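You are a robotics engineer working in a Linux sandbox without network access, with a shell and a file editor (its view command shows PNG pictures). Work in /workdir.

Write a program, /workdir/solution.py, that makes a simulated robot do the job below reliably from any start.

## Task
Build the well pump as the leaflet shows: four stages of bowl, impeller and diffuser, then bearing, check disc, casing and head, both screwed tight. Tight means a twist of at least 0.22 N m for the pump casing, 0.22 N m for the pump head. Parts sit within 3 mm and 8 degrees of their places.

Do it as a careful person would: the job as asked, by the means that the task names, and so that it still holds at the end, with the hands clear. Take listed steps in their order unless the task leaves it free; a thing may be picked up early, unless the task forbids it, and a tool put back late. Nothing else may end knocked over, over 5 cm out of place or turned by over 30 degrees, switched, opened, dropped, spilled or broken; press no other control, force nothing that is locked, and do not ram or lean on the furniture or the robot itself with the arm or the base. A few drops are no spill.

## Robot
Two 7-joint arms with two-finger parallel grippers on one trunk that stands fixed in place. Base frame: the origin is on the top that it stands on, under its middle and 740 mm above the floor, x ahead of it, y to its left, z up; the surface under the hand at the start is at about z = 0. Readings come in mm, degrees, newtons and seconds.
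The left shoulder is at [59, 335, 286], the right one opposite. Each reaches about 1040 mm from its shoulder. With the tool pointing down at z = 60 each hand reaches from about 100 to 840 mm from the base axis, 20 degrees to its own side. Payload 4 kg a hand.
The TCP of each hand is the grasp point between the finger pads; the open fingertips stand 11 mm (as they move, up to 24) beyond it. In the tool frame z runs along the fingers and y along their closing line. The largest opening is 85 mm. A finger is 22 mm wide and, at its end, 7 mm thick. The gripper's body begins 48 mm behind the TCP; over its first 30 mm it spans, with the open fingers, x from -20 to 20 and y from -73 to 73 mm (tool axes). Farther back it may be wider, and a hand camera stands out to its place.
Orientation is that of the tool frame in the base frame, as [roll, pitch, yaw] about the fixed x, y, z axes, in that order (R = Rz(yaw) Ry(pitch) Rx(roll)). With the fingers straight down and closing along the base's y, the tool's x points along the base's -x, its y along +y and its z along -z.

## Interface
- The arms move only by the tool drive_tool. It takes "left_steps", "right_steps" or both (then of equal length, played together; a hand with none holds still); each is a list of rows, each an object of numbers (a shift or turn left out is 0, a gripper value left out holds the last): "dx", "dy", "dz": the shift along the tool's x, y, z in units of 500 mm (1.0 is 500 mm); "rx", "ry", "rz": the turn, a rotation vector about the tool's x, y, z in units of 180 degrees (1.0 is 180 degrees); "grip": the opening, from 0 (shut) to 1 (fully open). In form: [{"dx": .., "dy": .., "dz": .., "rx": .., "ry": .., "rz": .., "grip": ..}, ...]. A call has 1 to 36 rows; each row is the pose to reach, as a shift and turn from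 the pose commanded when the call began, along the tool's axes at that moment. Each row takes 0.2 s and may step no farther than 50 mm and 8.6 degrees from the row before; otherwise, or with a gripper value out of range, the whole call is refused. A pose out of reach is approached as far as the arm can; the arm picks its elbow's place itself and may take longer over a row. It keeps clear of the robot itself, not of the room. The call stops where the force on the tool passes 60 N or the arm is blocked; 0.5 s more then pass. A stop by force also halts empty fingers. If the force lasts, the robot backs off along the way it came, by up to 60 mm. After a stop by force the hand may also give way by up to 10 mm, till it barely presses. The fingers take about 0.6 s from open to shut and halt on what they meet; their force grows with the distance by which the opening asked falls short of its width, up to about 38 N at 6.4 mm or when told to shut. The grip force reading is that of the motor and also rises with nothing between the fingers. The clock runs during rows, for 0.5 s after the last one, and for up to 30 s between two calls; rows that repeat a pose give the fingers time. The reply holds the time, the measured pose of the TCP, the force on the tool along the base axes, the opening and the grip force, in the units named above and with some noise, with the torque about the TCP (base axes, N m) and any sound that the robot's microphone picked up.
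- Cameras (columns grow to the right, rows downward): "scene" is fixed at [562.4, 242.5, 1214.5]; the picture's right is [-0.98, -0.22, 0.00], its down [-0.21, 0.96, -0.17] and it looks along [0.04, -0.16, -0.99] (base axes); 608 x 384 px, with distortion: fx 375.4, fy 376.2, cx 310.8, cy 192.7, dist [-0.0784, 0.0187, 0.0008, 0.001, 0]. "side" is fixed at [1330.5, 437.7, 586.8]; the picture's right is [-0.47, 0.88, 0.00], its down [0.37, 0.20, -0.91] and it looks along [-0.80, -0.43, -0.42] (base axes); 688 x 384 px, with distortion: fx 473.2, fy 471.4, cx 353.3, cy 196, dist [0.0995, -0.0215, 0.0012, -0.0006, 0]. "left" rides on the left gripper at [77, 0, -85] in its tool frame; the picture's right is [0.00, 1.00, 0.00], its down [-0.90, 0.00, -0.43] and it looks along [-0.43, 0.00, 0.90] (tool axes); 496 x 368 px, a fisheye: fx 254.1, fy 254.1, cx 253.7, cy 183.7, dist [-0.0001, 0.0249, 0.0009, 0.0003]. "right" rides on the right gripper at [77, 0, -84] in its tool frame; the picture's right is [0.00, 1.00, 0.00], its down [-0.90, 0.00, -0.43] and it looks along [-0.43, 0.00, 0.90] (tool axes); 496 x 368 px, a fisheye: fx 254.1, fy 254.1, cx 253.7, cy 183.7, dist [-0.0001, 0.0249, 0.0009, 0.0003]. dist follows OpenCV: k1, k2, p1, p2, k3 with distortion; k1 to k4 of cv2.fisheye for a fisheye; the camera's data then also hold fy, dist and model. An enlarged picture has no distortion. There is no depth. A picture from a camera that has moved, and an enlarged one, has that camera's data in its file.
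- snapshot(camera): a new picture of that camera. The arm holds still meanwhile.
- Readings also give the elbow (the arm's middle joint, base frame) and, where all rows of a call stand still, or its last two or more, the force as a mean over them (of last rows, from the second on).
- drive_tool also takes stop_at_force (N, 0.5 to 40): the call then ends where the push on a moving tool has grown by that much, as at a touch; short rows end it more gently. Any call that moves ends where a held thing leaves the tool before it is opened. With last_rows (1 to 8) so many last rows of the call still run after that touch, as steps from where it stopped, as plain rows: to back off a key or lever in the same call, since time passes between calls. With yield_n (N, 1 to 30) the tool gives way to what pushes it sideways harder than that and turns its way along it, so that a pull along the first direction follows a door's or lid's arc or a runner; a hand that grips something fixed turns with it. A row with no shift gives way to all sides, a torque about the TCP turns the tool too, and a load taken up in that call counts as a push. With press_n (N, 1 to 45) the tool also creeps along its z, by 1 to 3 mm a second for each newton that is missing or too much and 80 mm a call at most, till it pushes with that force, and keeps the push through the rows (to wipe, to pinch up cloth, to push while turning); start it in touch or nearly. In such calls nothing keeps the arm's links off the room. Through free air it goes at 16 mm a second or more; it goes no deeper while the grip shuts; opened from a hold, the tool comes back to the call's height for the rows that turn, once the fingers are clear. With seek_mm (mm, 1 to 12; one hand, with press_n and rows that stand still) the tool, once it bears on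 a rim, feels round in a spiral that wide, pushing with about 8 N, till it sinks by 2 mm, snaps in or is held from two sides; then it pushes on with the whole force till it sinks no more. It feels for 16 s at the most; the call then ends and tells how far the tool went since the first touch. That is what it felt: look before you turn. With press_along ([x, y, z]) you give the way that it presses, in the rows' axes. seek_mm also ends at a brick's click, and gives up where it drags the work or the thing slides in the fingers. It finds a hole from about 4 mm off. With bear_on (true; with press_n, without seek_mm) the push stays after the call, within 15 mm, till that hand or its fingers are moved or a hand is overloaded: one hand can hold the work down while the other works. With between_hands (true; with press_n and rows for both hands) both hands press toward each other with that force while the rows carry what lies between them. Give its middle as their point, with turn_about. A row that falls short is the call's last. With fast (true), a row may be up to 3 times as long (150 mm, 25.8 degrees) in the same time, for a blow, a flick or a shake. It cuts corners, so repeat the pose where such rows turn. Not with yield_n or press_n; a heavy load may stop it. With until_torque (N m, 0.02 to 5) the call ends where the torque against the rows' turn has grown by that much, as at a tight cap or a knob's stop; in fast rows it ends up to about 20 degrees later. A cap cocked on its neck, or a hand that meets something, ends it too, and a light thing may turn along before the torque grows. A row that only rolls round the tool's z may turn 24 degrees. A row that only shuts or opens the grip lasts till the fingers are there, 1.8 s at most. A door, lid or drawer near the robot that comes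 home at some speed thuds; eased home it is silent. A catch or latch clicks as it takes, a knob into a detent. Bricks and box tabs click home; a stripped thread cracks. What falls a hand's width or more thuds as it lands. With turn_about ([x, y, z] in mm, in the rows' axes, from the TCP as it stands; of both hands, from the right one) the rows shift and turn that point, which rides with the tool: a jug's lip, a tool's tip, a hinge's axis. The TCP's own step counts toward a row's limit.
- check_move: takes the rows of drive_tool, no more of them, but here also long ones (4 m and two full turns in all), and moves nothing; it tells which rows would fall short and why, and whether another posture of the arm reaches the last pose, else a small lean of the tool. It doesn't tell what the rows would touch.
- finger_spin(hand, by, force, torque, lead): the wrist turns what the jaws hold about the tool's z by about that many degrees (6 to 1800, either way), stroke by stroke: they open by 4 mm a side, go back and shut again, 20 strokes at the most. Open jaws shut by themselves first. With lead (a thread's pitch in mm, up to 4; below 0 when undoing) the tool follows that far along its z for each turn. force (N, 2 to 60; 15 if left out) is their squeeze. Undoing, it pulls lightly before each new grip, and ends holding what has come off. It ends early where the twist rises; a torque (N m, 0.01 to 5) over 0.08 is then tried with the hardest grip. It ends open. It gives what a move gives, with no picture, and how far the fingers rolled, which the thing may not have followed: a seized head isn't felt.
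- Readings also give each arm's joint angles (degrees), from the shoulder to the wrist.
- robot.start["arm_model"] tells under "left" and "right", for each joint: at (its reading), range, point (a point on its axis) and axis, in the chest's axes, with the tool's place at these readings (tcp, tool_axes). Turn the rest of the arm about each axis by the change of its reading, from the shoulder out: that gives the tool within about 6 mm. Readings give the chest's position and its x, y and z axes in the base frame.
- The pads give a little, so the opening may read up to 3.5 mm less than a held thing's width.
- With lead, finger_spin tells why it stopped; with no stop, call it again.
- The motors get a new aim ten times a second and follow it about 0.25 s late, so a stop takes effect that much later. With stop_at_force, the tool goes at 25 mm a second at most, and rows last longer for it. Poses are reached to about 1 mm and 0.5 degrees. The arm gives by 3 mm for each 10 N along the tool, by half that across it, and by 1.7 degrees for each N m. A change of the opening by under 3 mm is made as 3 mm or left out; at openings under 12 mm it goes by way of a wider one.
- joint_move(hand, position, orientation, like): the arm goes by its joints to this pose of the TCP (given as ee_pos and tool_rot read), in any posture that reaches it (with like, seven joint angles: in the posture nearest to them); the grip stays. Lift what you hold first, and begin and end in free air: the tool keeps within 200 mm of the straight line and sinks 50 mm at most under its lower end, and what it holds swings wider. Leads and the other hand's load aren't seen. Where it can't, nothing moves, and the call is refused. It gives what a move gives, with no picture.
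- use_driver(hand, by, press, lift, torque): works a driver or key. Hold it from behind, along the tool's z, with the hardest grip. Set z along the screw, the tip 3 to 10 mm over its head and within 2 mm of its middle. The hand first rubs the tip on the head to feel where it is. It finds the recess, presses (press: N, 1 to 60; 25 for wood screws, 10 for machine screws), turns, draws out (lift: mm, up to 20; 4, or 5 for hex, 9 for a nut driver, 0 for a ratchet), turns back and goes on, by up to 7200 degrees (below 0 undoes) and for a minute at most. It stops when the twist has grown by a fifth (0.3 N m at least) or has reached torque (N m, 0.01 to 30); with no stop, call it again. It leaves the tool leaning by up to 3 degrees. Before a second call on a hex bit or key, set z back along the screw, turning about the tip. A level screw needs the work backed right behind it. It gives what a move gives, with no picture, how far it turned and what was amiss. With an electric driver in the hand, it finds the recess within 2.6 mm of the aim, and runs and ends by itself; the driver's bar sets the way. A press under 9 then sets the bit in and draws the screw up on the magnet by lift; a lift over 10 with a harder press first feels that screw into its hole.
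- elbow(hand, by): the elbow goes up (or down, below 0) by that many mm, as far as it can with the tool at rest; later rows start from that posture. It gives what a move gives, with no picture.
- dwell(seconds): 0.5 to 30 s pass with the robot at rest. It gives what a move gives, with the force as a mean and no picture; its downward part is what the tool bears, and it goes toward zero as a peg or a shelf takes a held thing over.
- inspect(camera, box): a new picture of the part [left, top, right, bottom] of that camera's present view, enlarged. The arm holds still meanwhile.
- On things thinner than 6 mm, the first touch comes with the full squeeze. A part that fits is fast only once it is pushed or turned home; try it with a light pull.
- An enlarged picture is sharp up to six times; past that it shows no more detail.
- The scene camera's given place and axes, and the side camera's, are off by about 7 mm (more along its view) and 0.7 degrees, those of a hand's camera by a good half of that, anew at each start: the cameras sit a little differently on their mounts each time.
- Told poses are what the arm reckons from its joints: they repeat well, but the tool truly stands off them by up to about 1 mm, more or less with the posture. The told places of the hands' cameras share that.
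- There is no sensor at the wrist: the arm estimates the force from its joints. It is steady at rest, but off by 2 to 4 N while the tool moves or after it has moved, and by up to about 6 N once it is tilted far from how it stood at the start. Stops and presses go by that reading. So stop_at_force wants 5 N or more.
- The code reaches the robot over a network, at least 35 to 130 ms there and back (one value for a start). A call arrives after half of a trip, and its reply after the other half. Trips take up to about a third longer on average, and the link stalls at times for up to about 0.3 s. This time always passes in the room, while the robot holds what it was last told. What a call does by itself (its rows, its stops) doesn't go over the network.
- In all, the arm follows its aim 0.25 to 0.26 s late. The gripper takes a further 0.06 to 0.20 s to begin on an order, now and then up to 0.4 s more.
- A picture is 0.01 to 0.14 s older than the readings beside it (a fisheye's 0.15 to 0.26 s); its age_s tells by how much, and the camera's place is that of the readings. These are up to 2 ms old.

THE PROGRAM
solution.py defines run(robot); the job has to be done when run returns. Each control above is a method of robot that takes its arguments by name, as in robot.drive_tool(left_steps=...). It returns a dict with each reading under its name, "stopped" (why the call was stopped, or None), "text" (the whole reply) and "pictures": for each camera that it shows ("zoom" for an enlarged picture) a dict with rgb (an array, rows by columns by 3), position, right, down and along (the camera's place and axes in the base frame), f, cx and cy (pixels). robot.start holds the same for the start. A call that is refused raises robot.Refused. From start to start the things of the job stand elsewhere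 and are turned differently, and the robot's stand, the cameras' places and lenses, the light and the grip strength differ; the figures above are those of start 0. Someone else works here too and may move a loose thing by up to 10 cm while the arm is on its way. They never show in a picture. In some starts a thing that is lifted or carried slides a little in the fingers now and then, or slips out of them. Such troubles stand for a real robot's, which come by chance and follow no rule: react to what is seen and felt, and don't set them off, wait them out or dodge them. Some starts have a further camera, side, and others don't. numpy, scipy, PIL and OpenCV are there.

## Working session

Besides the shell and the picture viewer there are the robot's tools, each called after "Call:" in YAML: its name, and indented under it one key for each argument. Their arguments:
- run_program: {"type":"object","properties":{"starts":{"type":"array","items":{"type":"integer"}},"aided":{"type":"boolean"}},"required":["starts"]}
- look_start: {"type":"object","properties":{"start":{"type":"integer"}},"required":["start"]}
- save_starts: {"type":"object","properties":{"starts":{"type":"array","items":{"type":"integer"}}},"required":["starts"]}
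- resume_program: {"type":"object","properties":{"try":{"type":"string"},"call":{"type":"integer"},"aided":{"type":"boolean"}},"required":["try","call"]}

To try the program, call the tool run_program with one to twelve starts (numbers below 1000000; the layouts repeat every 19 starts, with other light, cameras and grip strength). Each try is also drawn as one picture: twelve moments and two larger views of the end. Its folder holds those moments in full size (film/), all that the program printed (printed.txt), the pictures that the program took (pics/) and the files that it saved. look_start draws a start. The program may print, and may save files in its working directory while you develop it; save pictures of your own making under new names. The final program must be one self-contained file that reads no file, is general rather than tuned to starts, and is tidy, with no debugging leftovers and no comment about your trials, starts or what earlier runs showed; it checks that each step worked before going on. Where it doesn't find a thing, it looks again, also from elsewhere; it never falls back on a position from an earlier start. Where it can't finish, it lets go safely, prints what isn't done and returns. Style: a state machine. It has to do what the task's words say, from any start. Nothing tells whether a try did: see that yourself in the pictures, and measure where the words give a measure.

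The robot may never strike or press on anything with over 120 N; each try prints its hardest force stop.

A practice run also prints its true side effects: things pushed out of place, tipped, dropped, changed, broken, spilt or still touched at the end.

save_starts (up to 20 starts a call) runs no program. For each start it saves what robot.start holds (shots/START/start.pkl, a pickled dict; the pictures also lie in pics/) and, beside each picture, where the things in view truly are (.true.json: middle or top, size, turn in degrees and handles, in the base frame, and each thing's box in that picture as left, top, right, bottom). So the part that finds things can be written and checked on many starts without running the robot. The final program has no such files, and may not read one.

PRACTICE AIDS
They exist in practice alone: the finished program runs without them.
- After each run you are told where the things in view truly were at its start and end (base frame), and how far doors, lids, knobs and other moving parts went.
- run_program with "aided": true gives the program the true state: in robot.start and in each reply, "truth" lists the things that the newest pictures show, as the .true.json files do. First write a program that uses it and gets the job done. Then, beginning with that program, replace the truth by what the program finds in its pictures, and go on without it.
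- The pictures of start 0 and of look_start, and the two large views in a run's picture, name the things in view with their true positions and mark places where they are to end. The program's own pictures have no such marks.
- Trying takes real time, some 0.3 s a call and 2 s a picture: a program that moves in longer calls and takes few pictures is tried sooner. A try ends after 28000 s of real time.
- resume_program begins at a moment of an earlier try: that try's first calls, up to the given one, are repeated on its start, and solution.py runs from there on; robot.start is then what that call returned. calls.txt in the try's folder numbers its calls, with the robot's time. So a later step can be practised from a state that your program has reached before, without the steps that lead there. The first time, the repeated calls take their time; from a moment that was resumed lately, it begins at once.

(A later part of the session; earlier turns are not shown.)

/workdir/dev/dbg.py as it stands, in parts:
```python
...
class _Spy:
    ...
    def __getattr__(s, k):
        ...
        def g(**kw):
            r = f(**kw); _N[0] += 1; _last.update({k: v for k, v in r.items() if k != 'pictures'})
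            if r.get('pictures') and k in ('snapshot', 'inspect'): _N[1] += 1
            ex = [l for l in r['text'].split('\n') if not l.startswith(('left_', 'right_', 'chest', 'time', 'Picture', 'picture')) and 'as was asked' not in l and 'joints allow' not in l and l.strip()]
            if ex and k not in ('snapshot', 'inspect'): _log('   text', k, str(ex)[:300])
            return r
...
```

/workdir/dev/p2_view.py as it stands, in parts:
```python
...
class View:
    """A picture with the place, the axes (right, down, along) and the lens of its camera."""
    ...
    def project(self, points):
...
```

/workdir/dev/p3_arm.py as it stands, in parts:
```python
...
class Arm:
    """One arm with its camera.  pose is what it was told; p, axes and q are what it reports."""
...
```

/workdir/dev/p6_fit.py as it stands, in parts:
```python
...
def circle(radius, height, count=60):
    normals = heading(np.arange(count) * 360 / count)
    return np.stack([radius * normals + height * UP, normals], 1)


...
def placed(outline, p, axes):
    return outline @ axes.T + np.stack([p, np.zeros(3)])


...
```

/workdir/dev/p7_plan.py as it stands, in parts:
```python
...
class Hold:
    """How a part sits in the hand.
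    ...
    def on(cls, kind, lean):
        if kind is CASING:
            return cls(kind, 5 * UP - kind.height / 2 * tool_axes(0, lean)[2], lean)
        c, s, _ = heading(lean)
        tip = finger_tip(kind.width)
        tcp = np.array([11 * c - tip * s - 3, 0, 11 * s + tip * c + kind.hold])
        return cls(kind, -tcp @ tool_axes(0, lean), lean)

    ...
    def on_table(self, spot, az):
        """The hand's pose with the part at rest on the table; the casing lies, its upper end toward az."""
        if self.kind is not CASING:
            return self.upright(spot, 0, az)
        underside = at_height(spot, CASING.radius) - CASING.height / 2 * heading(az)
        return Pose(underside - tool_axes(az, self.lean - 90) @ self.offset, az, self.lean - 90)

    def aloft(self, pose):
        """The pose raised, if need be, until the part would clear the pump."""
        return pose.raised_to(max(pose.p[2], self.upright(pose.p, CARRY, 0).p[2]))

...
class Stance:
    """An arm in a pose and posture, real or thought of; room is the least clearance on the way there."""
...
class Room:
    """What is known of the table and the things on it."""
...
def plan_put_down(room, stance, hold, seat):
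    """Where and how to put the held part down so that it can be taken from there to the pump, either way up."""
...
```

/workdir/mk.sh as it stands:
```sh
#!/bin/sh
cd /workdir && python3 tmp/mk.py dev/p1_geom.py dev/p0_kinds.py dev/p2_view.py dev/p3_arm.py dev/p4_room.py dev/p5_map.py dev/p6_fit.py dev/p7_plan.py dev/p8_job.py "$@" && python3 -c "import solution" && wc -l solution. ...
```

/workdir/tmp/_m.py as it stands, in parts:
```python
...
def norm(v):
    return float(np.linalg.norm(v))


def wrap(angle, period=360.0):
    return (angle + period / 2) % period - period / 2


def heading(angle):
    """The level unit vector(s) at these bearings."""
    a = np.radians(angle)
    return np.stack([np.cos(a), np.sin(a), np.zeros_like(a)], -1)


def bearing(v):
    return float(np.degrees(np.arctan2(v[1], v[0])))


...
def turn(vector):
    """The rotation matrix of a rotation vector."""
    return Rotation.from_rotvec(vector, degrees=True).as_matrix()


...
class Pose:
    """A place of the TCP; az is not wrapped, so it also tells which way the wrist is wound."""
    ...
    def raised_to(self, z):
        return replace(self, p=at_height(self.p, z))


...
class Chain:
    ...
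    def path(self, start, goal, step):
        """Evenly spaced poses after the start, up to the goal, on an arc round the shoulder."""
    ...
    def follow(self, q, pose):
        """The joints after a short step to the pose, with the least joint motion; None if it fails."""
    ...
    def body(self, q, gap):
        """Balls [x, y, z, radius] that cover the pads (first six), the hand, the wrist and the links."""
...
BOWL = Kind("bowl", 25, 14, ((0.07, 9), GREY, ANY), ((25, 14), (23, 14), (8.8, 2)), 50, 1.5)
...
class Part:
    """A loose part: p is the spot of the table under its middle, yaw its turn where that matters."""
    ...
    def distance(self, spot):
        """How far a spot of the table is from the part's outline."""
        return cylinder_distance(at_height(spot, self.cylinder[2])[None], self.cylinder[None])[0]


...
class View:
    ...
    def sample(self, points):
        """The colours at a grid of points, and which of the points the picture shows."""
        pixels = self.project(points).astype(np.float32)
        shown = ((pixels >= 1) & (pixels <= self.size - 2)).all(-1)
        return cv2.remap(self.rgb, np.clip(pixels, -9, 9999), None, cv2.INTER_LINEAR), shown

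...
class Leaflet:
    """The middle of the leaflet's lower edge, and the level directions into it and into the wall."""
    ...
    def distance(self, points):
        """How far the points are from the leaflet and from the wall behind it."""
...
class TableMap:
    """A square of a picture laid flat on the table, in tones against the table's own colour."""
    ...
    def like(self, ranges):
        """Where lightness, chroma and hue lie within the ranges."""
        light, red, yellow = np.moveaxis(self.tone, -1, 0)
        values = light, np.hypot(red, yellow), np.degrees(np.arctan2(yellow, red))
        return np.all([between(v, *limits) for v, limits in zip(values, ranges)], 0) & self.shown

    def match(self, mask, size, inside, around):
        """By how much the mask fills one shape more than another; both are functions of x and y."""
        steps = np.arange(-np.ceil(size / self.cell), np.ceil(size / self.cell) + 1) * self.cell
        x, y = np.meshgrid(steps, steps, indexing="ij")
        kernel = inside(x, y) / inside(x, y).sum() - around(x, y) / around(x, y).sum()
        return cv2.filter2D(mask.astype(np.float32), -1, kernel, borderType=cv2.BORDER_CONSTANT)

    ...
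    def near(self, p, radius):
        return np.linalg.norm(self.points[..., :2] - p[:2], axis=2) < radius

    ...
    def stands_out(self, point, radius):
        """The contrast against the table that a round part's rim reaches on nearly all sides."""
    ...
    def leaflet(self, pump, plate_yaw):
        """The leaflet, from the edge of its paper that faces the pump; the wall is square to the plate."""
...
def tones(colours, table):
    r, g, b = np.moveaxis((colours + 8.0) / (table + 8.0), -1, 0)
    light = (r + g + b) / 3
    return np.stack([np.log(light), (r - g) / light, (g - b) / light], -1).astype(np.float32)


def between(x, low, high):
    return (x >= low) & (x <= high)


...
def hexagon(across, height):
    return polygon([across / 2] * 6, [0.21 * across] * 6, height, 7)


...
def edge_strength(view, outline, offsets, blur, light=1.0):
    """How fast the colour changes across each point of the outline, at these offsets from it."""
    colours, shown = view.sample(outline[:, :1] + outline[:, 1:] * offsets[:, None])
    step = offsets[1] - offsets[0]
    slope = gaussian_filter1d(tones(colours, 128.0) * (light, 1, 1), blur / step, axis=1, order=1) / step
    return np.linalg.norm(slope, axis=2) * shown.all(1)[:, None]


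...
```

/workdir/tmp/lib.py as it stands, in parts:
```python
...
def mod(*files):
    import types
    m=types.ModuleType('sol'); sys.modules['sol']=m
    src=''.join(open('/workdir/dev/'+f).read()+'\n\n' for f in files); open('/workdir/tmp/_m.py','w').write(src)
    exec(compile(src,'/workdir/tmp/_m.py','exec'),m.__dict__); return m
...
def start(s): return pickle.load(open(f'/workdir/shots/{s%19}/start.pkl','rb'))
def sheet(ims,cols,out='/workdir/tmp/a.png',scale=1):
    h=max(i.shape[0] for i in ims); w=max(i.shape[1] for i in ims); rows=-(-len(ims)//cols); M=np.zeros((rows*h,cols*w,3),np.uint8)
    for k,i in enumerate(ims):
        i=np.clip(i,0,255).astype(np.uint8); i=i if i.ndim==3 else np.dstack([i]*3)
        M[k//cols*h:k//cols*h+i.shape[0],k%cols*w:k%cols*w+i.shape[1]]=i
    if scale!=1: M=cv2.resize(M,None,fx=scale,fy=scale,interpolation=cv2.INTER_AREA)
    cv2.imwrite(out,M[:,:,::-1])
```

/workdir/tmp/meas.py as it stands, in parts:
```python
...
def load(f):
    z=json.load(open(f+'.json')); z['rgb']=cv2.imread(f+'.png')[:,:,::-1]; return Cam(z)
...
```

```bash
cd /workdir && cat > lg <<'EOF'
#!/usr/bin/env python3
import sys,re,ast
w=int(sys.argv[2]) if len(sys.argv)>2 else 170
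for l in open(f'/workdir/runs/{sys.argv[1]}/log.txt'):
    l=l.rstrip()
    if '   seen [' in l and len(sys.argv)<4: continue
    if '   text ' in l:
        l=re.sub(r'''"(left|right) joints allow[^"]*",? ?|'hardest press[^']*',? ?|'stops so far[^']*',? ?''','',l)
        if l.endswith('[]'): continue
    print(re.sub(r' +',' ',l)[:w])
EOF
sed -i "s/and 'joints allow' not in l/and 'joints allow' not in l and 'so far' not in l/" dev/dbg.py
./lg 019_start3 | sed -n '/choose 14/,/choose 15/p'; ./lg 019_start2 | grep -B12 -A3 '!!' | head -60
```

```text
[362 543s] choose 14 casing r [342.4 30.3 287.5] az 52 lean 30 gap 34.6
[362 543s] pick right [ 606.4 -131. 0. ] az -30 lean 80 cpu 0.4
[362 543s] approach 14 casing r [342.4 30.3 287.5] az 52 lean 30 gap 34.6
[366 549s] choose 14 casing r [ 570.4 -107.8 210.8] az -30 lean 20 gap 77.9
[366 549s] pick right [ 638.9 -203.6 0. ] az -24 lean 90 cpu 0.4
[366 549s] approach 14 casing r [ 570.4 -107.8 210.8] az -30 lean 20 gap 77.9
[369 553s] fit lying [ 642.7 -199.4 0. ] 156.0 -> [ 634.8 -206. 0. ] 158.5 share 0.99 [([633.0, -207.0, 28.0], 158.0, 90)]
[369 553s] grasp 14 casing r [ 600.3 -184.1 210.2] az -24 lean 20 gap 77.9
[376 564s] carry 14 casing r [ 635.7 -205.2 296.6] az -21 lean 0 gap 55.5
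[378 570s] fit gauge casing [343.3 40.9 225.1] d [ 5.9 -0.6 -3. ] tilt [0. 0.] share 0.57 [([347.0, 36.0, 295.0], -48.0, 179)]
[378 570s] insert 14 casing r [350.5 32.7 296.1] az 132 lean 90 gap 55.5
[383 576s] feel -138.2 12 True F [ 5. 1.3 -2.1] part [ -0.2 -0.6 177.1]
[388 580s] feel -115.7 12 True F [ 4.7 0.7 -2.8] part [ 0.5 -0.9 177.3]
[393 585s] feel -114.6 12 True F [ 4.4 0.7 -2.9] part [ -1.4 0.3 177.2]
[397 589s] feel -115.0 12 True F [ 4.9 -0.3 -2.3] part [ -0. 1.1 177.1]
[401 592s] feel -115.3 12 True F [ 4.8 0.7 -1. ] part [ 0.2 -0.6 177.3]
[401 592s] !! Trouble('it sticks 116 mm over its seat') [353.8 25.6 248.2] 55.5 [ -4.6 62.8 -32. 90.7 -49.8 85.2 139.9]
[401 592s] recover 14 casing r [353.8 25.6 248.2] az 132 lean 90 gap 55.5
[403 595s] put_down 14 casing r [353.7 25.6 298.4] az 132 lean 90 gap 55.5
[405 604s] feel -54.0 10 False F [ 0.9 -1.6 -3.1] part [ 143.9 -270.4 33.8]
[406 607s] feel -12.0 7 False F [-0.5 0.8 0.4] part [ 144.4 -270. 22.6]
[408 610s] choose 14 casing r [ 463.7 -167.6 299.5] az 111 lean 0 gap 78.3
[408 610s] pick right [ 465.8 -170.9 0. ] az 111 lean 60 cpu 0.1
[408 610s] approach 14 casing r [ 463.7 -167.6 299.5] az 111 lean 0 gap 78.3
[413 614s] fit lying [ 457.6 -171.9 0. ] 108.0 -> [ 461.8 -171.4 0. ] 111.7 share 0.94 [([461.0, -171.0, 28.0], -159.0, 90)]
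[413 614s] grasp 14 casing r [ 479.5 -211.5 210.8] az 111 lean 20 gap 78.3
[418 624s] carry 14 casing r [ 460.1 -168.7 298.8] az 112 lean -30 gap 55.1
[420 628s] fit gauge casing [346.5 37.1 226. ] d [ 1.3 -0.9 -1.7] tilt [0. 0.] share 0.69 [([346.0, 35.0, 296.0], -76.0, 180)]
[420 628s] insert 14 casing r [347.6 31.6 298.2] az 112 lean 60 gap 55.1
[425 637s] feel -139.1 12 False F [ 3.4 0.6 -2.2] part [-0.8 0.4 66.4]
[426 641s] feel -15.4 10 False F [ 2.3 -1.3 4.4] part [-0.3 0.7 53.1]
[426 641s] check 14 casing r [347.6 30.4 125.3] az 112 lean 60 gap 55.1
[428 642s] fit measure casing [345.7 36. 52.6] d [-0.8 0.6 -8.4] tilt [-0. -0.] share 0.69 []
[430 651s] feel 155.8 20 False F [ 2.2 -0.9 -3.2] part [ 0.4 -0.1 207.4]
[431 652s] put_down 14 casing r [347.6 29.7 300.2] az 112 lean 60 gap 55.1
[433 663s] feel -54.0 10 False F [ 1. -0.5 -2.8] part [ 93.3 -142.7 33.1]
[434 666s] feel -12.0 7 True F [ 2.3 0.3 -2.4] part [ 93.4 -142.8 27.1]
[436 669s] choose 14 casing r [ 467. -174.9 299.7] az -69 lean -30 gap 78.7
[436 669s] pick right [ 465.8 -170.9 0. ] az 111 lean 60 cpu 0.1
[436 669s] approach 14 casing r [ 467. -174.9 299.7] az -69 lean -30 gap 78.7
[441 677s] fit lying [ 489.1 -168.9 0. ] 108.0 -> [ 478.2 -168.8 0. ] 111.7 share 0.76 [([477.0, -168.0, 28.0], 21.0, 90)]
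[441 677s] grasp 14 casing r [ 479.3 -211.7 210.3] az 111 lean 20 gap 78.7
[448 688s] carry 14 casing r [ 476.2 -165.3 299.3] az 112 lean -30 gap 54.7
[450 692s] fit gauge casing [347.2 37.9 226. ] d [ 1.5 -1. -1.3] tilt [ 0. -0.] share 0.71 [([347.0, 37.0, 296.0], -34.0, 1)]
[450 692s] insert 14 casing r [348.5 32.6 297.8] az 112 lean 60 gap 54.7
[455 702s] feel -139.2 12 False F [ 3.4 -0.4 -3.6] part [-0. 0. 66.7]
[456 705s] feel -15.7 10 True F [ 2.6 2.3 -1.4] part [-1. 1.1 58.7]
[456 705s] check 14 casing r [347.1 30.3 130.5] az 112 lean 60 gap 54.7
[458 706s] fit measure casing [345.1 36.6 59. ] d [-1.4 1.2 -2. ] tilt [-0. -0.] share 0.68 [([345.0, 35.0, 129.0], -32.0, 0)]
[459 708s] tighten 14 casing r [347.2 29.4 325. ] az 112 lean 60 gap 78.7
[465 784s] text finger_spin ['fingers rolled: 930.0', 'strokes: 6']
[466 810s] text finger_spin ['fingers rolled: 142.0', 'strokes: 3', 'stopped: the twist at the wrist rose to the torque asked for']
[468 812s] fit measure casing [345.5 36.9 52.5] d [-1. 1.5 -4. ] tilt [0. 0.] share 0.69 [([345.0, 35.0, 123.0], -30.0, 0)]
[469 813s] choose 15 head r [346.1 33.6 290.4] az -73 lean 0 gap 85.1
[242 384s] feel -7.4 25 False F [ 2.3 -3. 4.5] part [ 1.9 -2.6 166.7]
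[243 385s] feel -46.7 40 True F [ 2.2 -0.9 0.6] part [ 1.9 -2.5 166.8]
[244 388s] feel -61.8 12 True F [ 2.3 -2.2 -0.5] part [ 1.8 -2.6 166.4]
[248 392s] feel -7.9 25 False F [ 3.2 -0.9 3.9] part [ 1.5 -2.6 167.2]
[249 394s] feel -47.2 40 True F [ 2.5 -0.5 -0.6] part [ 1.6 -2.7 167. ]
[250 396s] feel -62.0 12 True F [ 1. 0.3 -0.4] part [ 1.9 -2.5 166.4]
[255 401s] feel -8.2 25 False F [ 0. 5. 12.3] part [ 0.1 0.4 169.8]
[256 402s] feel -49.8 40 True F [ 2.5 3. -1. ] part [ 2. -3. 166.1]
[257 404s] feel -61.1 12 True F [ 2.5 2.9 -1.1] part [ 1.9 -2.9 166.1]
[262 410s] feel -8.2 25 False F [ 4.2 -0.5 5.3] part [ 1.9 -2.7 166.5]
[263 411s] feel -46.5 40 True F [ 2.7 -1.2 0.1] part [ 2.2 -2.5 167.1]
[264 413s] feel -62.1 12 True F [ 2.8 -2.2 -0.7] part [ 2.1 -2.6 166.7]
[264 413s] !! Trouble('it sticks 50 mm over its seat') [294.7 -60.7 205.2] 16.0 [ -1.8 28. -66.2 120.1 31.9 22.5 1.9]
[264 413s] recover 7 impeller l [294.7 -60.7 205.2] az -84 lean 30 gap 16.0
[266 416s] put_down 7 impeller l [292.5 -58.2 265.8] az -84 lean 30 gap 16.0
[268 423s] feel -54.0 10 False F [ 1.6 2.4 -1.5] part [208.9 120.9 5.6]
--
[380 595s] choose 9 bowl l [380.2 60.9 119.7] az -70 lean 30 gap 72.4
[380 595s] pick left [381.6 57.1 0. ] az -70 lean 30 cpu 0.0
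[380 595s] search 9 bowl l [380.2 60.9 119.7] az -70 lean 30 gap 72.4
[382 599s] choose 9 bowl l [265. 43.1 304.7] az -54 lean 30 gap 85.3
[382 599s] pick left [381.9 55.6 0. ] az -70 lean 30 cpu 0.2
[382 599s] approach 9 bowl l [265. 43.1 304.7] az -54 lean 30 gap 85.3
[387 605s] choose 9 bowl l [380.9 58.7 119.3] az -70 lean 30 gap 72.4
[387 605s] pick left [381.9 55.6 0. ] az -70 lean 30 cpu 0.0
[387 605s] search 9 bowl l [380.9 58.7 119.3] az -70 lean 30 gap 72.4
[389 609s] choose 9 bowl l [264.7 42.7 304.6] az -54 lean 30 gap 85.3
[389 609s] pick left [381.6 57.2 0. ] az -70 lean 30 cpu 0.3
[389 609s] approach 9 bowl l [264.7 42.7 304.6] az -54 lean 30 gap 85.3
[394 615s] !! Trouble('no such part could be taken') [379.8 61.3 119.8] 72.4 [ -9.7 31.1 -45.9 131.5 39.5 3.1 3.6]
[394 615s] recover 9 bowl l [379.8 61.3 119.8] az -70 lean 30 gap 72.4
[396 618s] survey 9 bowl l [379.6 61.2 119.9] az -70 lean 30 gap 72.4
[401 625s] !! IndexError('index -1 is out of bounds for axis 0 with size 0') [294.8 328.8 358.2] 72.4 [ -0.1 -30. 0.2 122.2 -0.2 62.8 0.5]
```

```bash
cd /workdir && cat >> tmp/lib.py <<'EOF'
def full():
    return mod('p1_geom.py','p0_kinds.py','p2_view.py','p3_arm.py','p4_room.py','p5_map.py','p6_fit.py','p7_plan.py','p8_job.py')
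def fits(S,run):
    out=[]
    with open(f'/workdir/runs/{run}/fits.pkl','rb') as f:
        while True:
            try: d=pickle.load(f)
            except EOFError: return out
            d['run']=run; out.append(d)
def view(S,d): return S.View(cv2.imdecode(d['png'],1).astype(np.float32),**d['view'])
def kinds(S): return {k.name:k for k in (S.BOWL,S.IMPELLER,S.DIFFUSER,S.BEARING,S.DISC,S.HEAD,S.CASING)}
def dots(v,pts,im=None,col=(255,0,255)):
    im=v.rgb.astype(np.uint8).copy() if im is None else im
    for q in v.project(pts): cv2.circle(im,(int(q[0]+.5),int(q[1]+.5)),1,col,-1)
    return im
def label(im,t): cv2.putText(im,t,(4,18),0,0.6,(255,255,0),2); return im
def overlay(S,d,v=None):
    v=v or view(S,d); k=kinds(S)[d['kind']]; O=np.vstack([S.circle(*e,count=24) for e in k.circles])
    return label(dots(v,S.placed(O,*d['out'][:2])[:,0]),f"{d['run'][:3]}/{d['run'][9:]} c{d['call']} {d['tag']} {d['out'][2]:.2f}")
EOF
cat > tmp/v1.py <<'EOF'
from lib import *
S=full(); F=[d for s in (0,3) for d in fits(S,f'019_start{s}') if d['tag']=='gauge' and d['kind']=='casing']
G=[d for d in fits(S,'019_start2') if d['tag']=='gauge' and d['kind']=='impeller']
sheet([overlay(S,d) for d in F[:4]+G[2:6]],4,scale=0.8)
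EOF
cd tmp && python3 v1.py; cd ..;  ./lg 019_start2 | sed -n '/choose 7/,/insert 7/p' | head -14
```

```text
[213 348s] choose 7 impeller l [297. -67.7 283.9] az -59 lean 15 gap 72.1
[213 348s] pick left [ 377.6 -251.8 0. ] az -76 lean 30 cpu 0.1
[213 348s] approach 7 impeller l [297. -67.7 283.9] az -59 lean 15 gap 72.1
[219 354s] fit approach impeller [ 378.4 -259.4 -0. ] d [-1.2 1.9 -0. ] tilt [-0. -0.] share 0.70 [([379.0, -261.0, 12.0], 126.0, 0)]
[219 354s] grasp 7 impeller l [ 376.6 -245.8 120.1] az -76 lean 30 gap 38.1
[226 364s] carry 7 impeller l [ 377. -253.9 264.1] az -76 lean 30 gap 16.0
[228 366s] fit gauge impeller [293.7 -64.1 223.2] d [-0.9 0. -4.8] tilt [0. 0.] share 0.57 [([294.0, -66.0, 241.0], 113.0, 0)]
[228 366s] bore -15.5
[230 368s] fit gauge impeller [295.6 -65.1 230.6] d [0.9 1.1 2.2] tilt [0. 0.] share 0.57 [([295.0, -67.0, 246.0], 128.0, 0)]
[230 368s] bore -6.0
[230 368s] insert 7 impeller l [292.9 -59.9 269.1] az -74 lean 30 gap 16.0
[271 430s] choose 7 impeller l [496.8 58.7 266.4] az -32 lean 30 gap 38.4
[271 430s] pick left [502.4 56.1 0. ] az -32 lean 30 cpu 0.0
[271 430s] approach 7 impeller l [496.8 58.7 266.4] az -32 lean 30 gap 38.4
```

View /workdir/tmp/a.png

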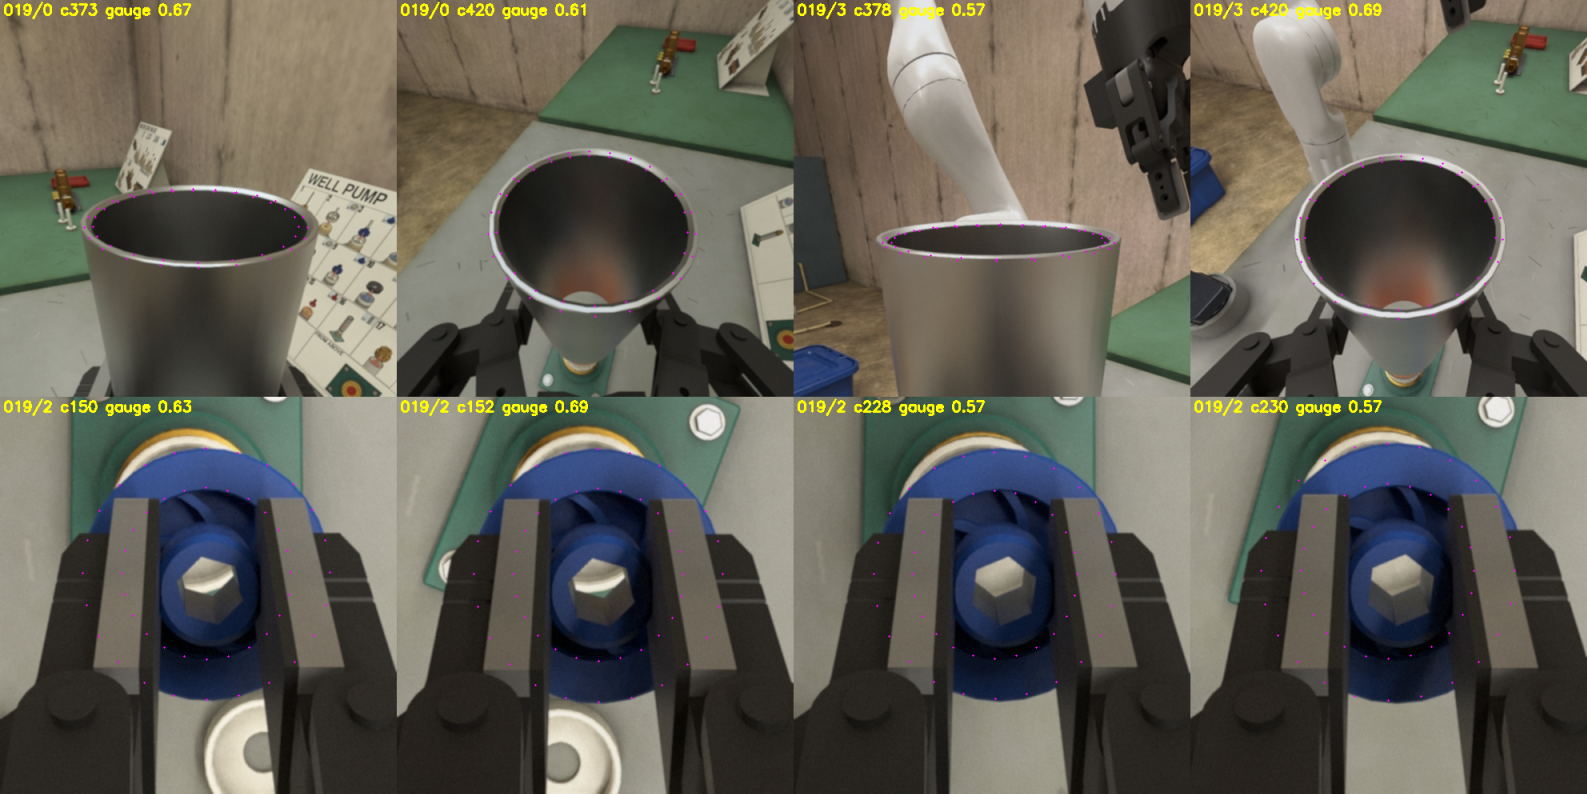

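```bash
cd /workdir && cat > tmp/v2.py <<'EOF'
from lib import *
S=full(); F=[d for s in range(4) for d in fits(S,f'019_start{s}') if d['tag'] in('measure','approach','gauge')]
ims=[]
for tag in('approach','gauge','measure'):
  for k in('bowl','impeller','diffuser','bearing','check disc','head'):
    d=[d for d in F if d['tag']==tag and d['kind']==k][0]; ims.append(cv2.resize(overlay(S,d),(496,496)))
sheet(ims,6,scale=0.66)
EOF
cd tmp && python3 v2.py
```

```text
(no output)
```

View /workdir/tmp/a.png

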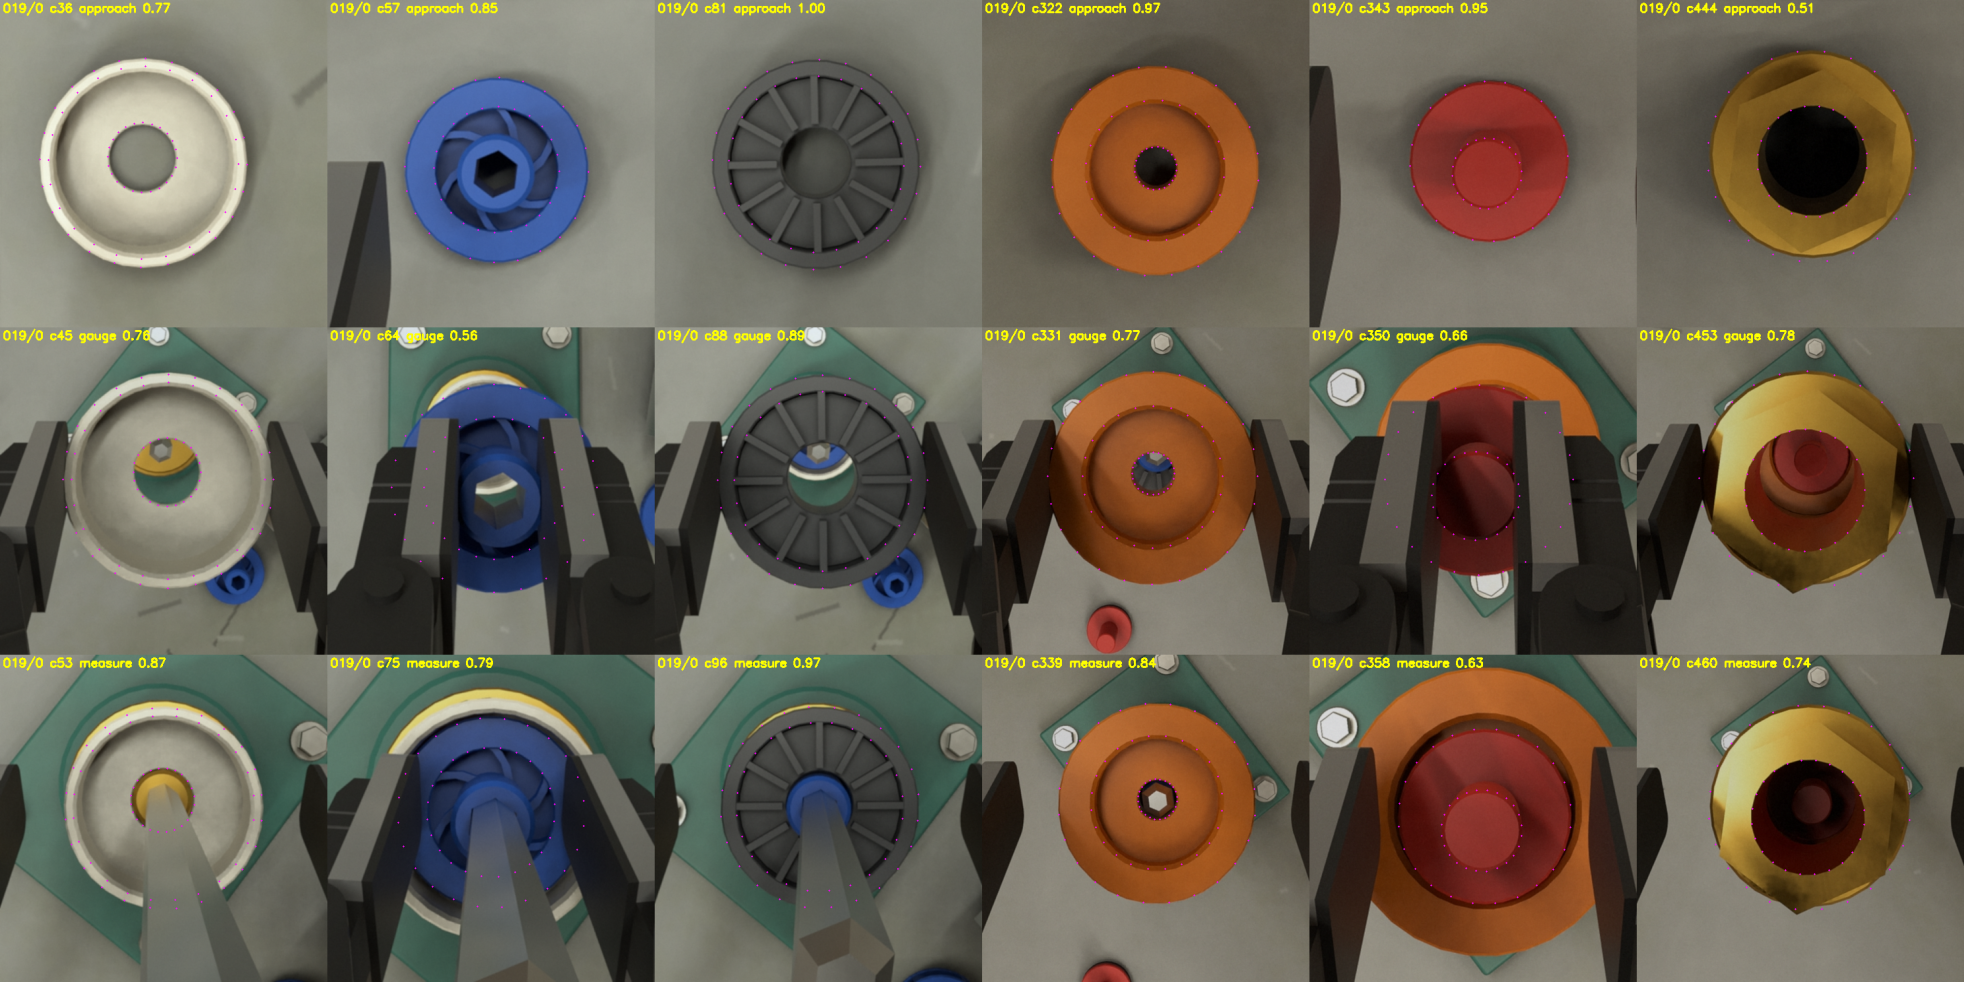

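```bash
cd /workdir && cat > tmp/v3.py <<'EOF'
from lib import *
from scipy.signal import find_peaks
np.set_printoptions(precision=2)
S=full(); F=[d for s in range(4) for d in fits(S,f'019_start{s}') if d['tag'] in('measure','approach')]
K=kinds(S); SE={'bowl':62.7,'impeller':65.2,'diffuser':73.7}
def z_of(d):
    if d['tag']=='approach': return 0.
    k=d['kind']; z=d['out'][0][2]
    if k in SE: return SE[k]+25*round((z-SE[k])/25)
    return {'bearing':162.6,'check disc':174.4,'head':189 if z>184.5 else 183,'casing':61 if z>56 else 55}[k]
for k,hs in (('bowl',(14,2)),('impeller',(7.5,25)),('diffuser',(14,)),('bearing',(17,12)),('check disc',(5,26)),('head',(22,40)),('casing',(136,))):
  for h in hs:
    for tag in('approach','measure'):
        D=[d for d in F if d['tag']==tag and d['kind']==k and d['out'][2]>.45]
        if not D: continue
        off=np.arange(-14,16,.05); acc=0
        for d in D:
            v=view(S,d); p=d['out'][0]; c=p+h*S.UP; c=v.p+(c-v.p)*(v.p[2]-z_of(d)-h)/(v.p[2]-c[2])
            e=S.edge_strength(v,S.placed(S.circle(16,0,90),c,np.eye(3)),off,.15); acc=acc+np.minimum(e,.6).mean(0)/len(D)
        pk,_=find_peaks(acc,prominence=.025); print(k,h,tag,len(D),' '.join(f'{16+off[i]:.2f}({acc[i]:.2f})' for i in pk))
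# hex
for tag in('approach',):
  out=[]
  for d in [d for d in F if d['tag']==tag and d['kind']=='impeller']:
    v=view(S,d); best=[]
    for af in np.arange(7.5,11.5,.1):
        O=np.array([S.placed(S.hexagon(af,25),d['out'][0],S.turn(t*S.UP)) for t in np.arange(-30,30,1.)])
        a,b=(S.tones(v.sample(O[:,:,0]+O[:,:,1]*s)[0],128.) for s in(-.2,.2)); sc=np.linalg.norm(a-b,axis=2).mean(1); best.append((sc.max(),af,sc.argmax()-30))
    t=min((t for t in d['truth'] if 'impeller' in t['name']),key=lambda t:np.linalg.norm(np.array(t['centre'])-d['out'][0]))
    out.append((round(max(best)[1],1),S.wrap(max(best)[2]-t['yaw'],60)))
  print(np.array(out).T)
EOF
cd tmp && python3 v3.py
```

```text
bowl 14 approach 13 7.60(0.35) 21.80(0.40) 22.70(0.25) 24.85(0.57)
bowl 14 measure 13 5.05(0.26) 7.70(0.30) 21.75(0.41) 22.75(0.38) 24.90(0.47)
bowl 2 approach 13 8.50(0.58) 21.95(0.25) 25.15(0.23)
bowl 2 measure 13 4.30(0.24) 8.70(0.48) 20.10(0.12) 22.10(0.30) 23.35(0.17) 26.85(0.27)
impeller 7.5 approach 13 3.90(0.48) 8.20(0.32) 13.70(0.60) 20.35(0.60)
impeller 7.5 measure 12 2.65(0.17) 8.20(0.32) 13.75(0.49) 15.50(0.13) 20.05(0.41) 21.55(0.32) 25.00(0.22) 26.25(0.23)
impeller 25 approach 13 4.35(0.54) 7.00(0.41) 8.00(0.48) 11.60(0.33) 19.20(0.24)
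impeller 25 measure 12 4.40(0.18) 7.00(0.27) 8.05(0.30) 10.70(0.21) 13.35(0.18) 16.35(0.15) 19.65(0.24) 21.10(0.21) 23.70(0.16)
diffuser 14 approach 12 7.05(0.18) 8.45(0.38) 9.45(0.23) 20.95(0.55) 24.40(0.41) 24.85(0.49)
diffuser 14 measure 12 4.05(0.24) 6.45(0.24) 8.55(0.49) 20.15(0.42) 20.90(0.52) 24.90(0.55)
bearing 17 approach 2 2.25(0.23) 5.00(0.56) 15.80(0.50) 16.90(0.58) 24.85(0.60)
bearing 17 measure 2 2.40(0.54) 4.70(0.60) 15.00(0.37) 15.75(0.55) 16.90(0.55) 24.80(0.60) 31.25(0.09)
bearing 12 approach 2 2.25(0.22) 5.10(0.60) 15.90(0.51) 17.00(0.33) 25.40(0.54)
bearing 12 measure 2 2.55(0.42) 4.25(0.55) 5.15(0.60) 15.95(0.50) 16.90(0.41) 18.25(0.20) 25.50(0.38) 26.20(0.35) 31.55(0.09)
check disc 5 approach 2 4.65(0.14) 6.00(0.15) 14.50(0.37) 15.05(0.39)
check disc 5 measure 2 4.10(0.08) 6.00(0.13) 8.05(0.08) 15.05(0.23) 16.35(0.21) 25.40(0.13) 30.00(0.08)
check disc 26 approach 2 5.45(0.23) 6.05(0.21) 12.10(0.07) 15.00(0.14)
check disc 26 measure 2 5.45(0.06) 14.70(0.06) 23.45(0.05)
head 22 approach 2 2.35(0.24) 3.15(0.25) 4.60(0.25) 5.65(0.27) 6.90(0.26) 9.45(0.25) 11.30(0.32) 12.85(0.37) 23.05(0.08) 27.05(0.56)
head 22 measure 4 5.45(0.25) 8.70(0.28) 10.70(0.30) 23.00(0.12) 26.90(0.36)
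head 40 approach 2 8.95(0.31) 13.20(0.60) 20.00(0.12) 23.05(0.23) 26.40(0.21)
head 40 measure 4 6.05(0.28) 8.40(0.26) 13.25(0.60) 19.70(0.26) 26.20(0.12)
casing 136 measure 5 6.00(0.23) 25.10(0.57) 26.90(0.32)
[[ 8.2  8.   8.2  8.2  8.2  8.3  8.1  8.2  8.1  8.   8.1  8.1  8.2]
 [ 1.  -1.   0.   0.   1.   0.   0.   1.  -1.   0.   1.   1.   1. ]]
```

```bash
cd /workdir && for s in 0 1 2 3; do ./lg 019_start$s | grep "text" | grep -v finger_spin | head -3; done; cat > tmp/v4.py <<'EOF'
from lib import *
S=full(); F=[d for d in fits(S,'019_start2') if d['tag']=='notice']
def tm(d): return S.TableMap(view(S,d),d['middle'],d['reach'],d['balls'],d['leaflet'] and S.Leaflet(*d['leaflet']))
ims=[]
for d in [d for d in F if 380<d['call']<395][:2]:
    M=tm(d); im=M.colours.copy(); im[~M.shown]*=.4; ims+=[M.view.rgb,cv2.resize(im[::-1,::-1],(368,368))]
    r=25; sc=M.match(M.like(S.BOWL.tone),45,lambda x,y:S.between(np.hypot(x,y),.45*r,r),lambda x,y:S.between(np.hypot(x,y),r+8,r+18)); n=M.near(np.array([379,55,0]),20); print((sc*n).max(),M.stands_out(M.points.reshape(-1,3)[(sc*n).argmax()],25),M.shown[n].mean())
sheet(ims,4)
EOF
cd tmp && python3 v4.py
```

```text
[399 581s] text drive_tool ['the right upper arm leant on something, up to 47 N', 'stopped in row 12 (right hand): the arm was blocked (upper arm on something outside); t
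0.86989796 0.550957 1.0
0.38265306 -0.046737812 1.0
```

View /workdir/tmp/a.png

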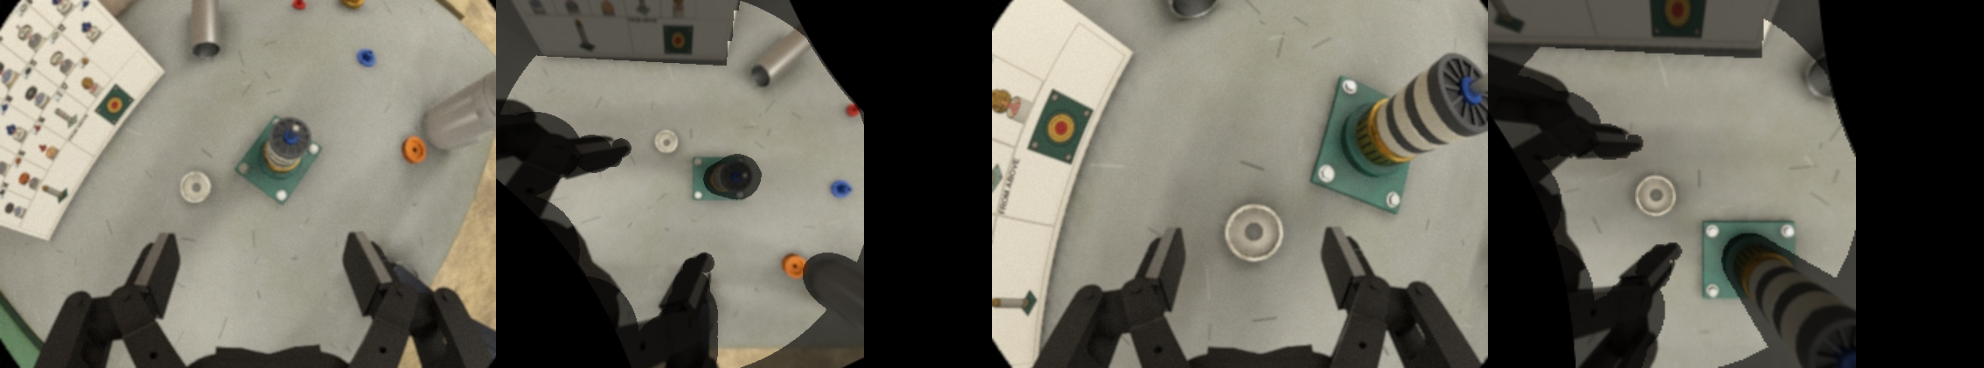

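```bash
cd /workdir && grep -n "^39[89]\|^400" runs/019_start0/calls.txt | cut -c1-300; ./lg 019_start0 330 | grep -m1 " cal "| cut -c200-; ./lg 019_start0 330 | grep "arm was blocked" | tail -1 | cut -c150-; cat > tmp/v5.py <<'EOF'
from lib import *
S=full()
class R: pass
r=R(); r.start=start(0); arms=[S.Arm(r,k) for k in('left','right')]; room=S.Room(arms); room.pump=np.array([485,5,0.]); room.built=201
room.leaflet=S.Leaflet(np.array([710.6,-273.8,0]),np.array([0,-1,0.]),np.array([0,-1,0.])); room.parts=[S.Part(S.HEAD,np.array([117,-197,0.]))]
a=arms[1]; a.shaft_yaw=0; q=np.array([67.3,47.7,-9.7,101.5,83.5,90.4,-150]); pose=S.Pose(np.array([474.6,6.9,299.9]),-22,80)
q=a.chain.follow(q,pose.raised_to(275)); q=a.chain.follow(q,pose); h=S.Hold.on(S.CASING,80)
st,part=S.plan_put_down(room,S.Stance(a,pose,q),h,61); print(st.room,part.p,part.yaw)
for p in a.chain.path(pose,h.aloft(h.on_table(part.p,part.yaw)),45):
    q=a.chain.follow(q,p); b=a.chain.body(q,56); print(p.p,round(p.az),round(p.lean),q,(room.leaflet.distance(b[:,:3])-b[:,3]).min().round())
EOF
cd tmp && python3 v5.py
```

```text
398:398 574.4 s drive_tool
399:399 580.7 s drive_tool
400:400 582.3 s dwell
0.6, -273.8, 0. ]), back=array([ 0.1, -1. , 0. ]), wall=array([-0., -1., 0.]))
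ne') [440.5 -60.1 302.5] 54.9 [-41.8 20.1 -86.9 115.7 31.7 29.3 -13.6]
11.54198117718127 [ 405.  -133.6    0. ] 119.63121084775162
[472.1  -0.4 299.8] -15 76 [  64.5   35.9  -12.5  108.6   85.9   84.3 -143.6] 84.0
[469.5  -7.6 299.6] -9 71 [  61.1   29.9  -14.6  115.4   89.3   76.4 -142.7] 84.0
[466.8 -14.8 299.5] -2 67 [  56.7   23.8  -16.3  121.    92.7   67.3 -140.2] 84.0
[464.  -21.9 299.3] 5 63 [  51.4   17.7  -17.1  125.2   95.9   56.4 -136.1] 84.0
[461.2 -29.  299.2] 12 59 [  45.4   11.9  -16.8  127.8   98.3   43.7 -129.9] 84.0
[458.3 -36.  299. ] 18 54 [  39.4    7.   -15.   128.6   98.1   29.9 -120.6] 84.0
[455.2 -42.9 298.9] 25 50 [  34.2    3.6  -11.9  127.9   88.6   16.3 -101.8] 84.0
[452.1 -49.8 298.7] 32 46 [ 29.2   1.9  -9.3 125.6  35.2   8.5 -39.3] 83.0
[448.9 -56.6 298.6] 39 41 [ 12.9   2.1 -19.6 122.  -13.6  15.2  18.3] 78.0
[445.7 -63.3 298.5] 45 37 [  7.6   3.1 -20.7 117.9 -22.7  25.1  35.3] 78.0
[442.3 -70.  298.3] 52 33 [  5.5   4.8 -20.1 113.4 -22.9  34.4  42.9] 78.0
[438.9 -76.6 298.2] 59 29 [  4.7   6.9 -19.7 108.8 -20.4  42.6  47.5] 79.0
[435.4 -83.1 298. ] 66 24 [  4.7   9.  -19.8 104.3 -17.   49.9  50.9] 81.0
[431.8 -89.6 297.9] 72 20 [  5.4  11.2 -20.1 100.2 -13.1  56.3  53.8] 83.0
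[428.1 -96.  297.7] 79 16 [  6.5  13.1 -20.6  96.6  -9.   61.9  56.5] 84.0
[ 424.4 -102.3  297.6] 86 11 [  8.1  14.7 -21.2  93.6  -4.8  66.6  59.2] 84.0
[ 420.6 -108.6  297.4] 93 7 [  9.8  15.9 -21.9  91.3  -0.4  70.5  61.8] 84.0
[ 416.7 -114.7  297.3] 99 3 [ 11.8  16.6 -22.7  90.    3.9  73.4  64.6] 84.0
[ 412.7 -120.8  297.2] 106 -1 [ 13.8  16.9 -23.6  89.8   8.3  75.3  67.4] 84.0
[ 408.7 -126.9  297. ] 113 -6 [ 15.8  16.6 -24.5  90.6  12.6  76.2  70.1] 84.0
[ 404.6 -132.8  296.9] 120 -10 [ 17.7  15.7 -25.5  92.4  17.   76.2  72.6] 84.0
```

```bash
cd /workdir && cat > tmp/v6.py <<'EOF'
from lib import *
from scipy.signal import find_peaks
S=full(); F=[d for s in (0,3) for d in fits(S,f'019_start{s}') if d['tag']=='gauge' and d['kind']=='casing']
for d in F:
    v=view(S,d); p,ax=d['p0'],d['axes0']; c=(v.p-p)@ax; dist=np.hypot(*c[:2]); b=S.bearing(c); print(c,d['arm'][2],[ (t['centre']) for t in d['truth'] if 'casing' in t['name']],p)
    for h in (125,100):
      res=[]
      for s in(1,-1):
        n=S.heading(b+s*np.degrees(np.arccos(27.5/dist))); O=np.array([(27.5*n+z*S.UP,n) for z in np.linspace(h-6,h+6,9)]); off=np.arange(-4,4,.05)
        e=S.edge_strength(v,S.placed(O,p,ax),off,.15).mean(0); res.append(round(27.5+off[e.argmax()],2))
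      print('  ',h,res)
EOF
cd tmp && python3 v6.py
```

```text
[-74.9   2.9 160. ] 54.9 [[484.0, 3.0, 294.0]] [484.    3.5 227.6]
   125 [np.float64(27.55), np.float64(27.4)]
   100 [np.float64(27.6), np.float64(27.4)]
[-39.3   2.  180.7] 55.6 [[485.0, 4.0, 295.0]] [484.2   4.7 228.1]
   125 [np.float64(28.1), np.float64(24.65)]
   100 [np.float64(28.65), np.float64(27.2)]
[-92.7  -2.4 147.7] 55.5 [[347.0, 36.0, 295.0]] [346.8  36.1 228.1]
   125 [np.float64(28.45), np.float64(27.05)]
   100 [np.float64(28.5), np.float64(26.95)]
[-40.6  -2.2 183.4] 55.1 [[346.0, 35.0, 296.0]] [346.2  35.6 227.7]
   125 [np.float64(26.2), np.float64(26.75)]
   100 [np.float64(28.4), np.float64(26.95)]
[-40.3  -2.4 183.2] 54.7 [[347.0, 37.0, 296.0]] [346.8  36.2 227.3]
   125 [np.float64(27.4), np.float64(26.65)]
   100 [np.float64(28.3), np.float64(26.7)]
```

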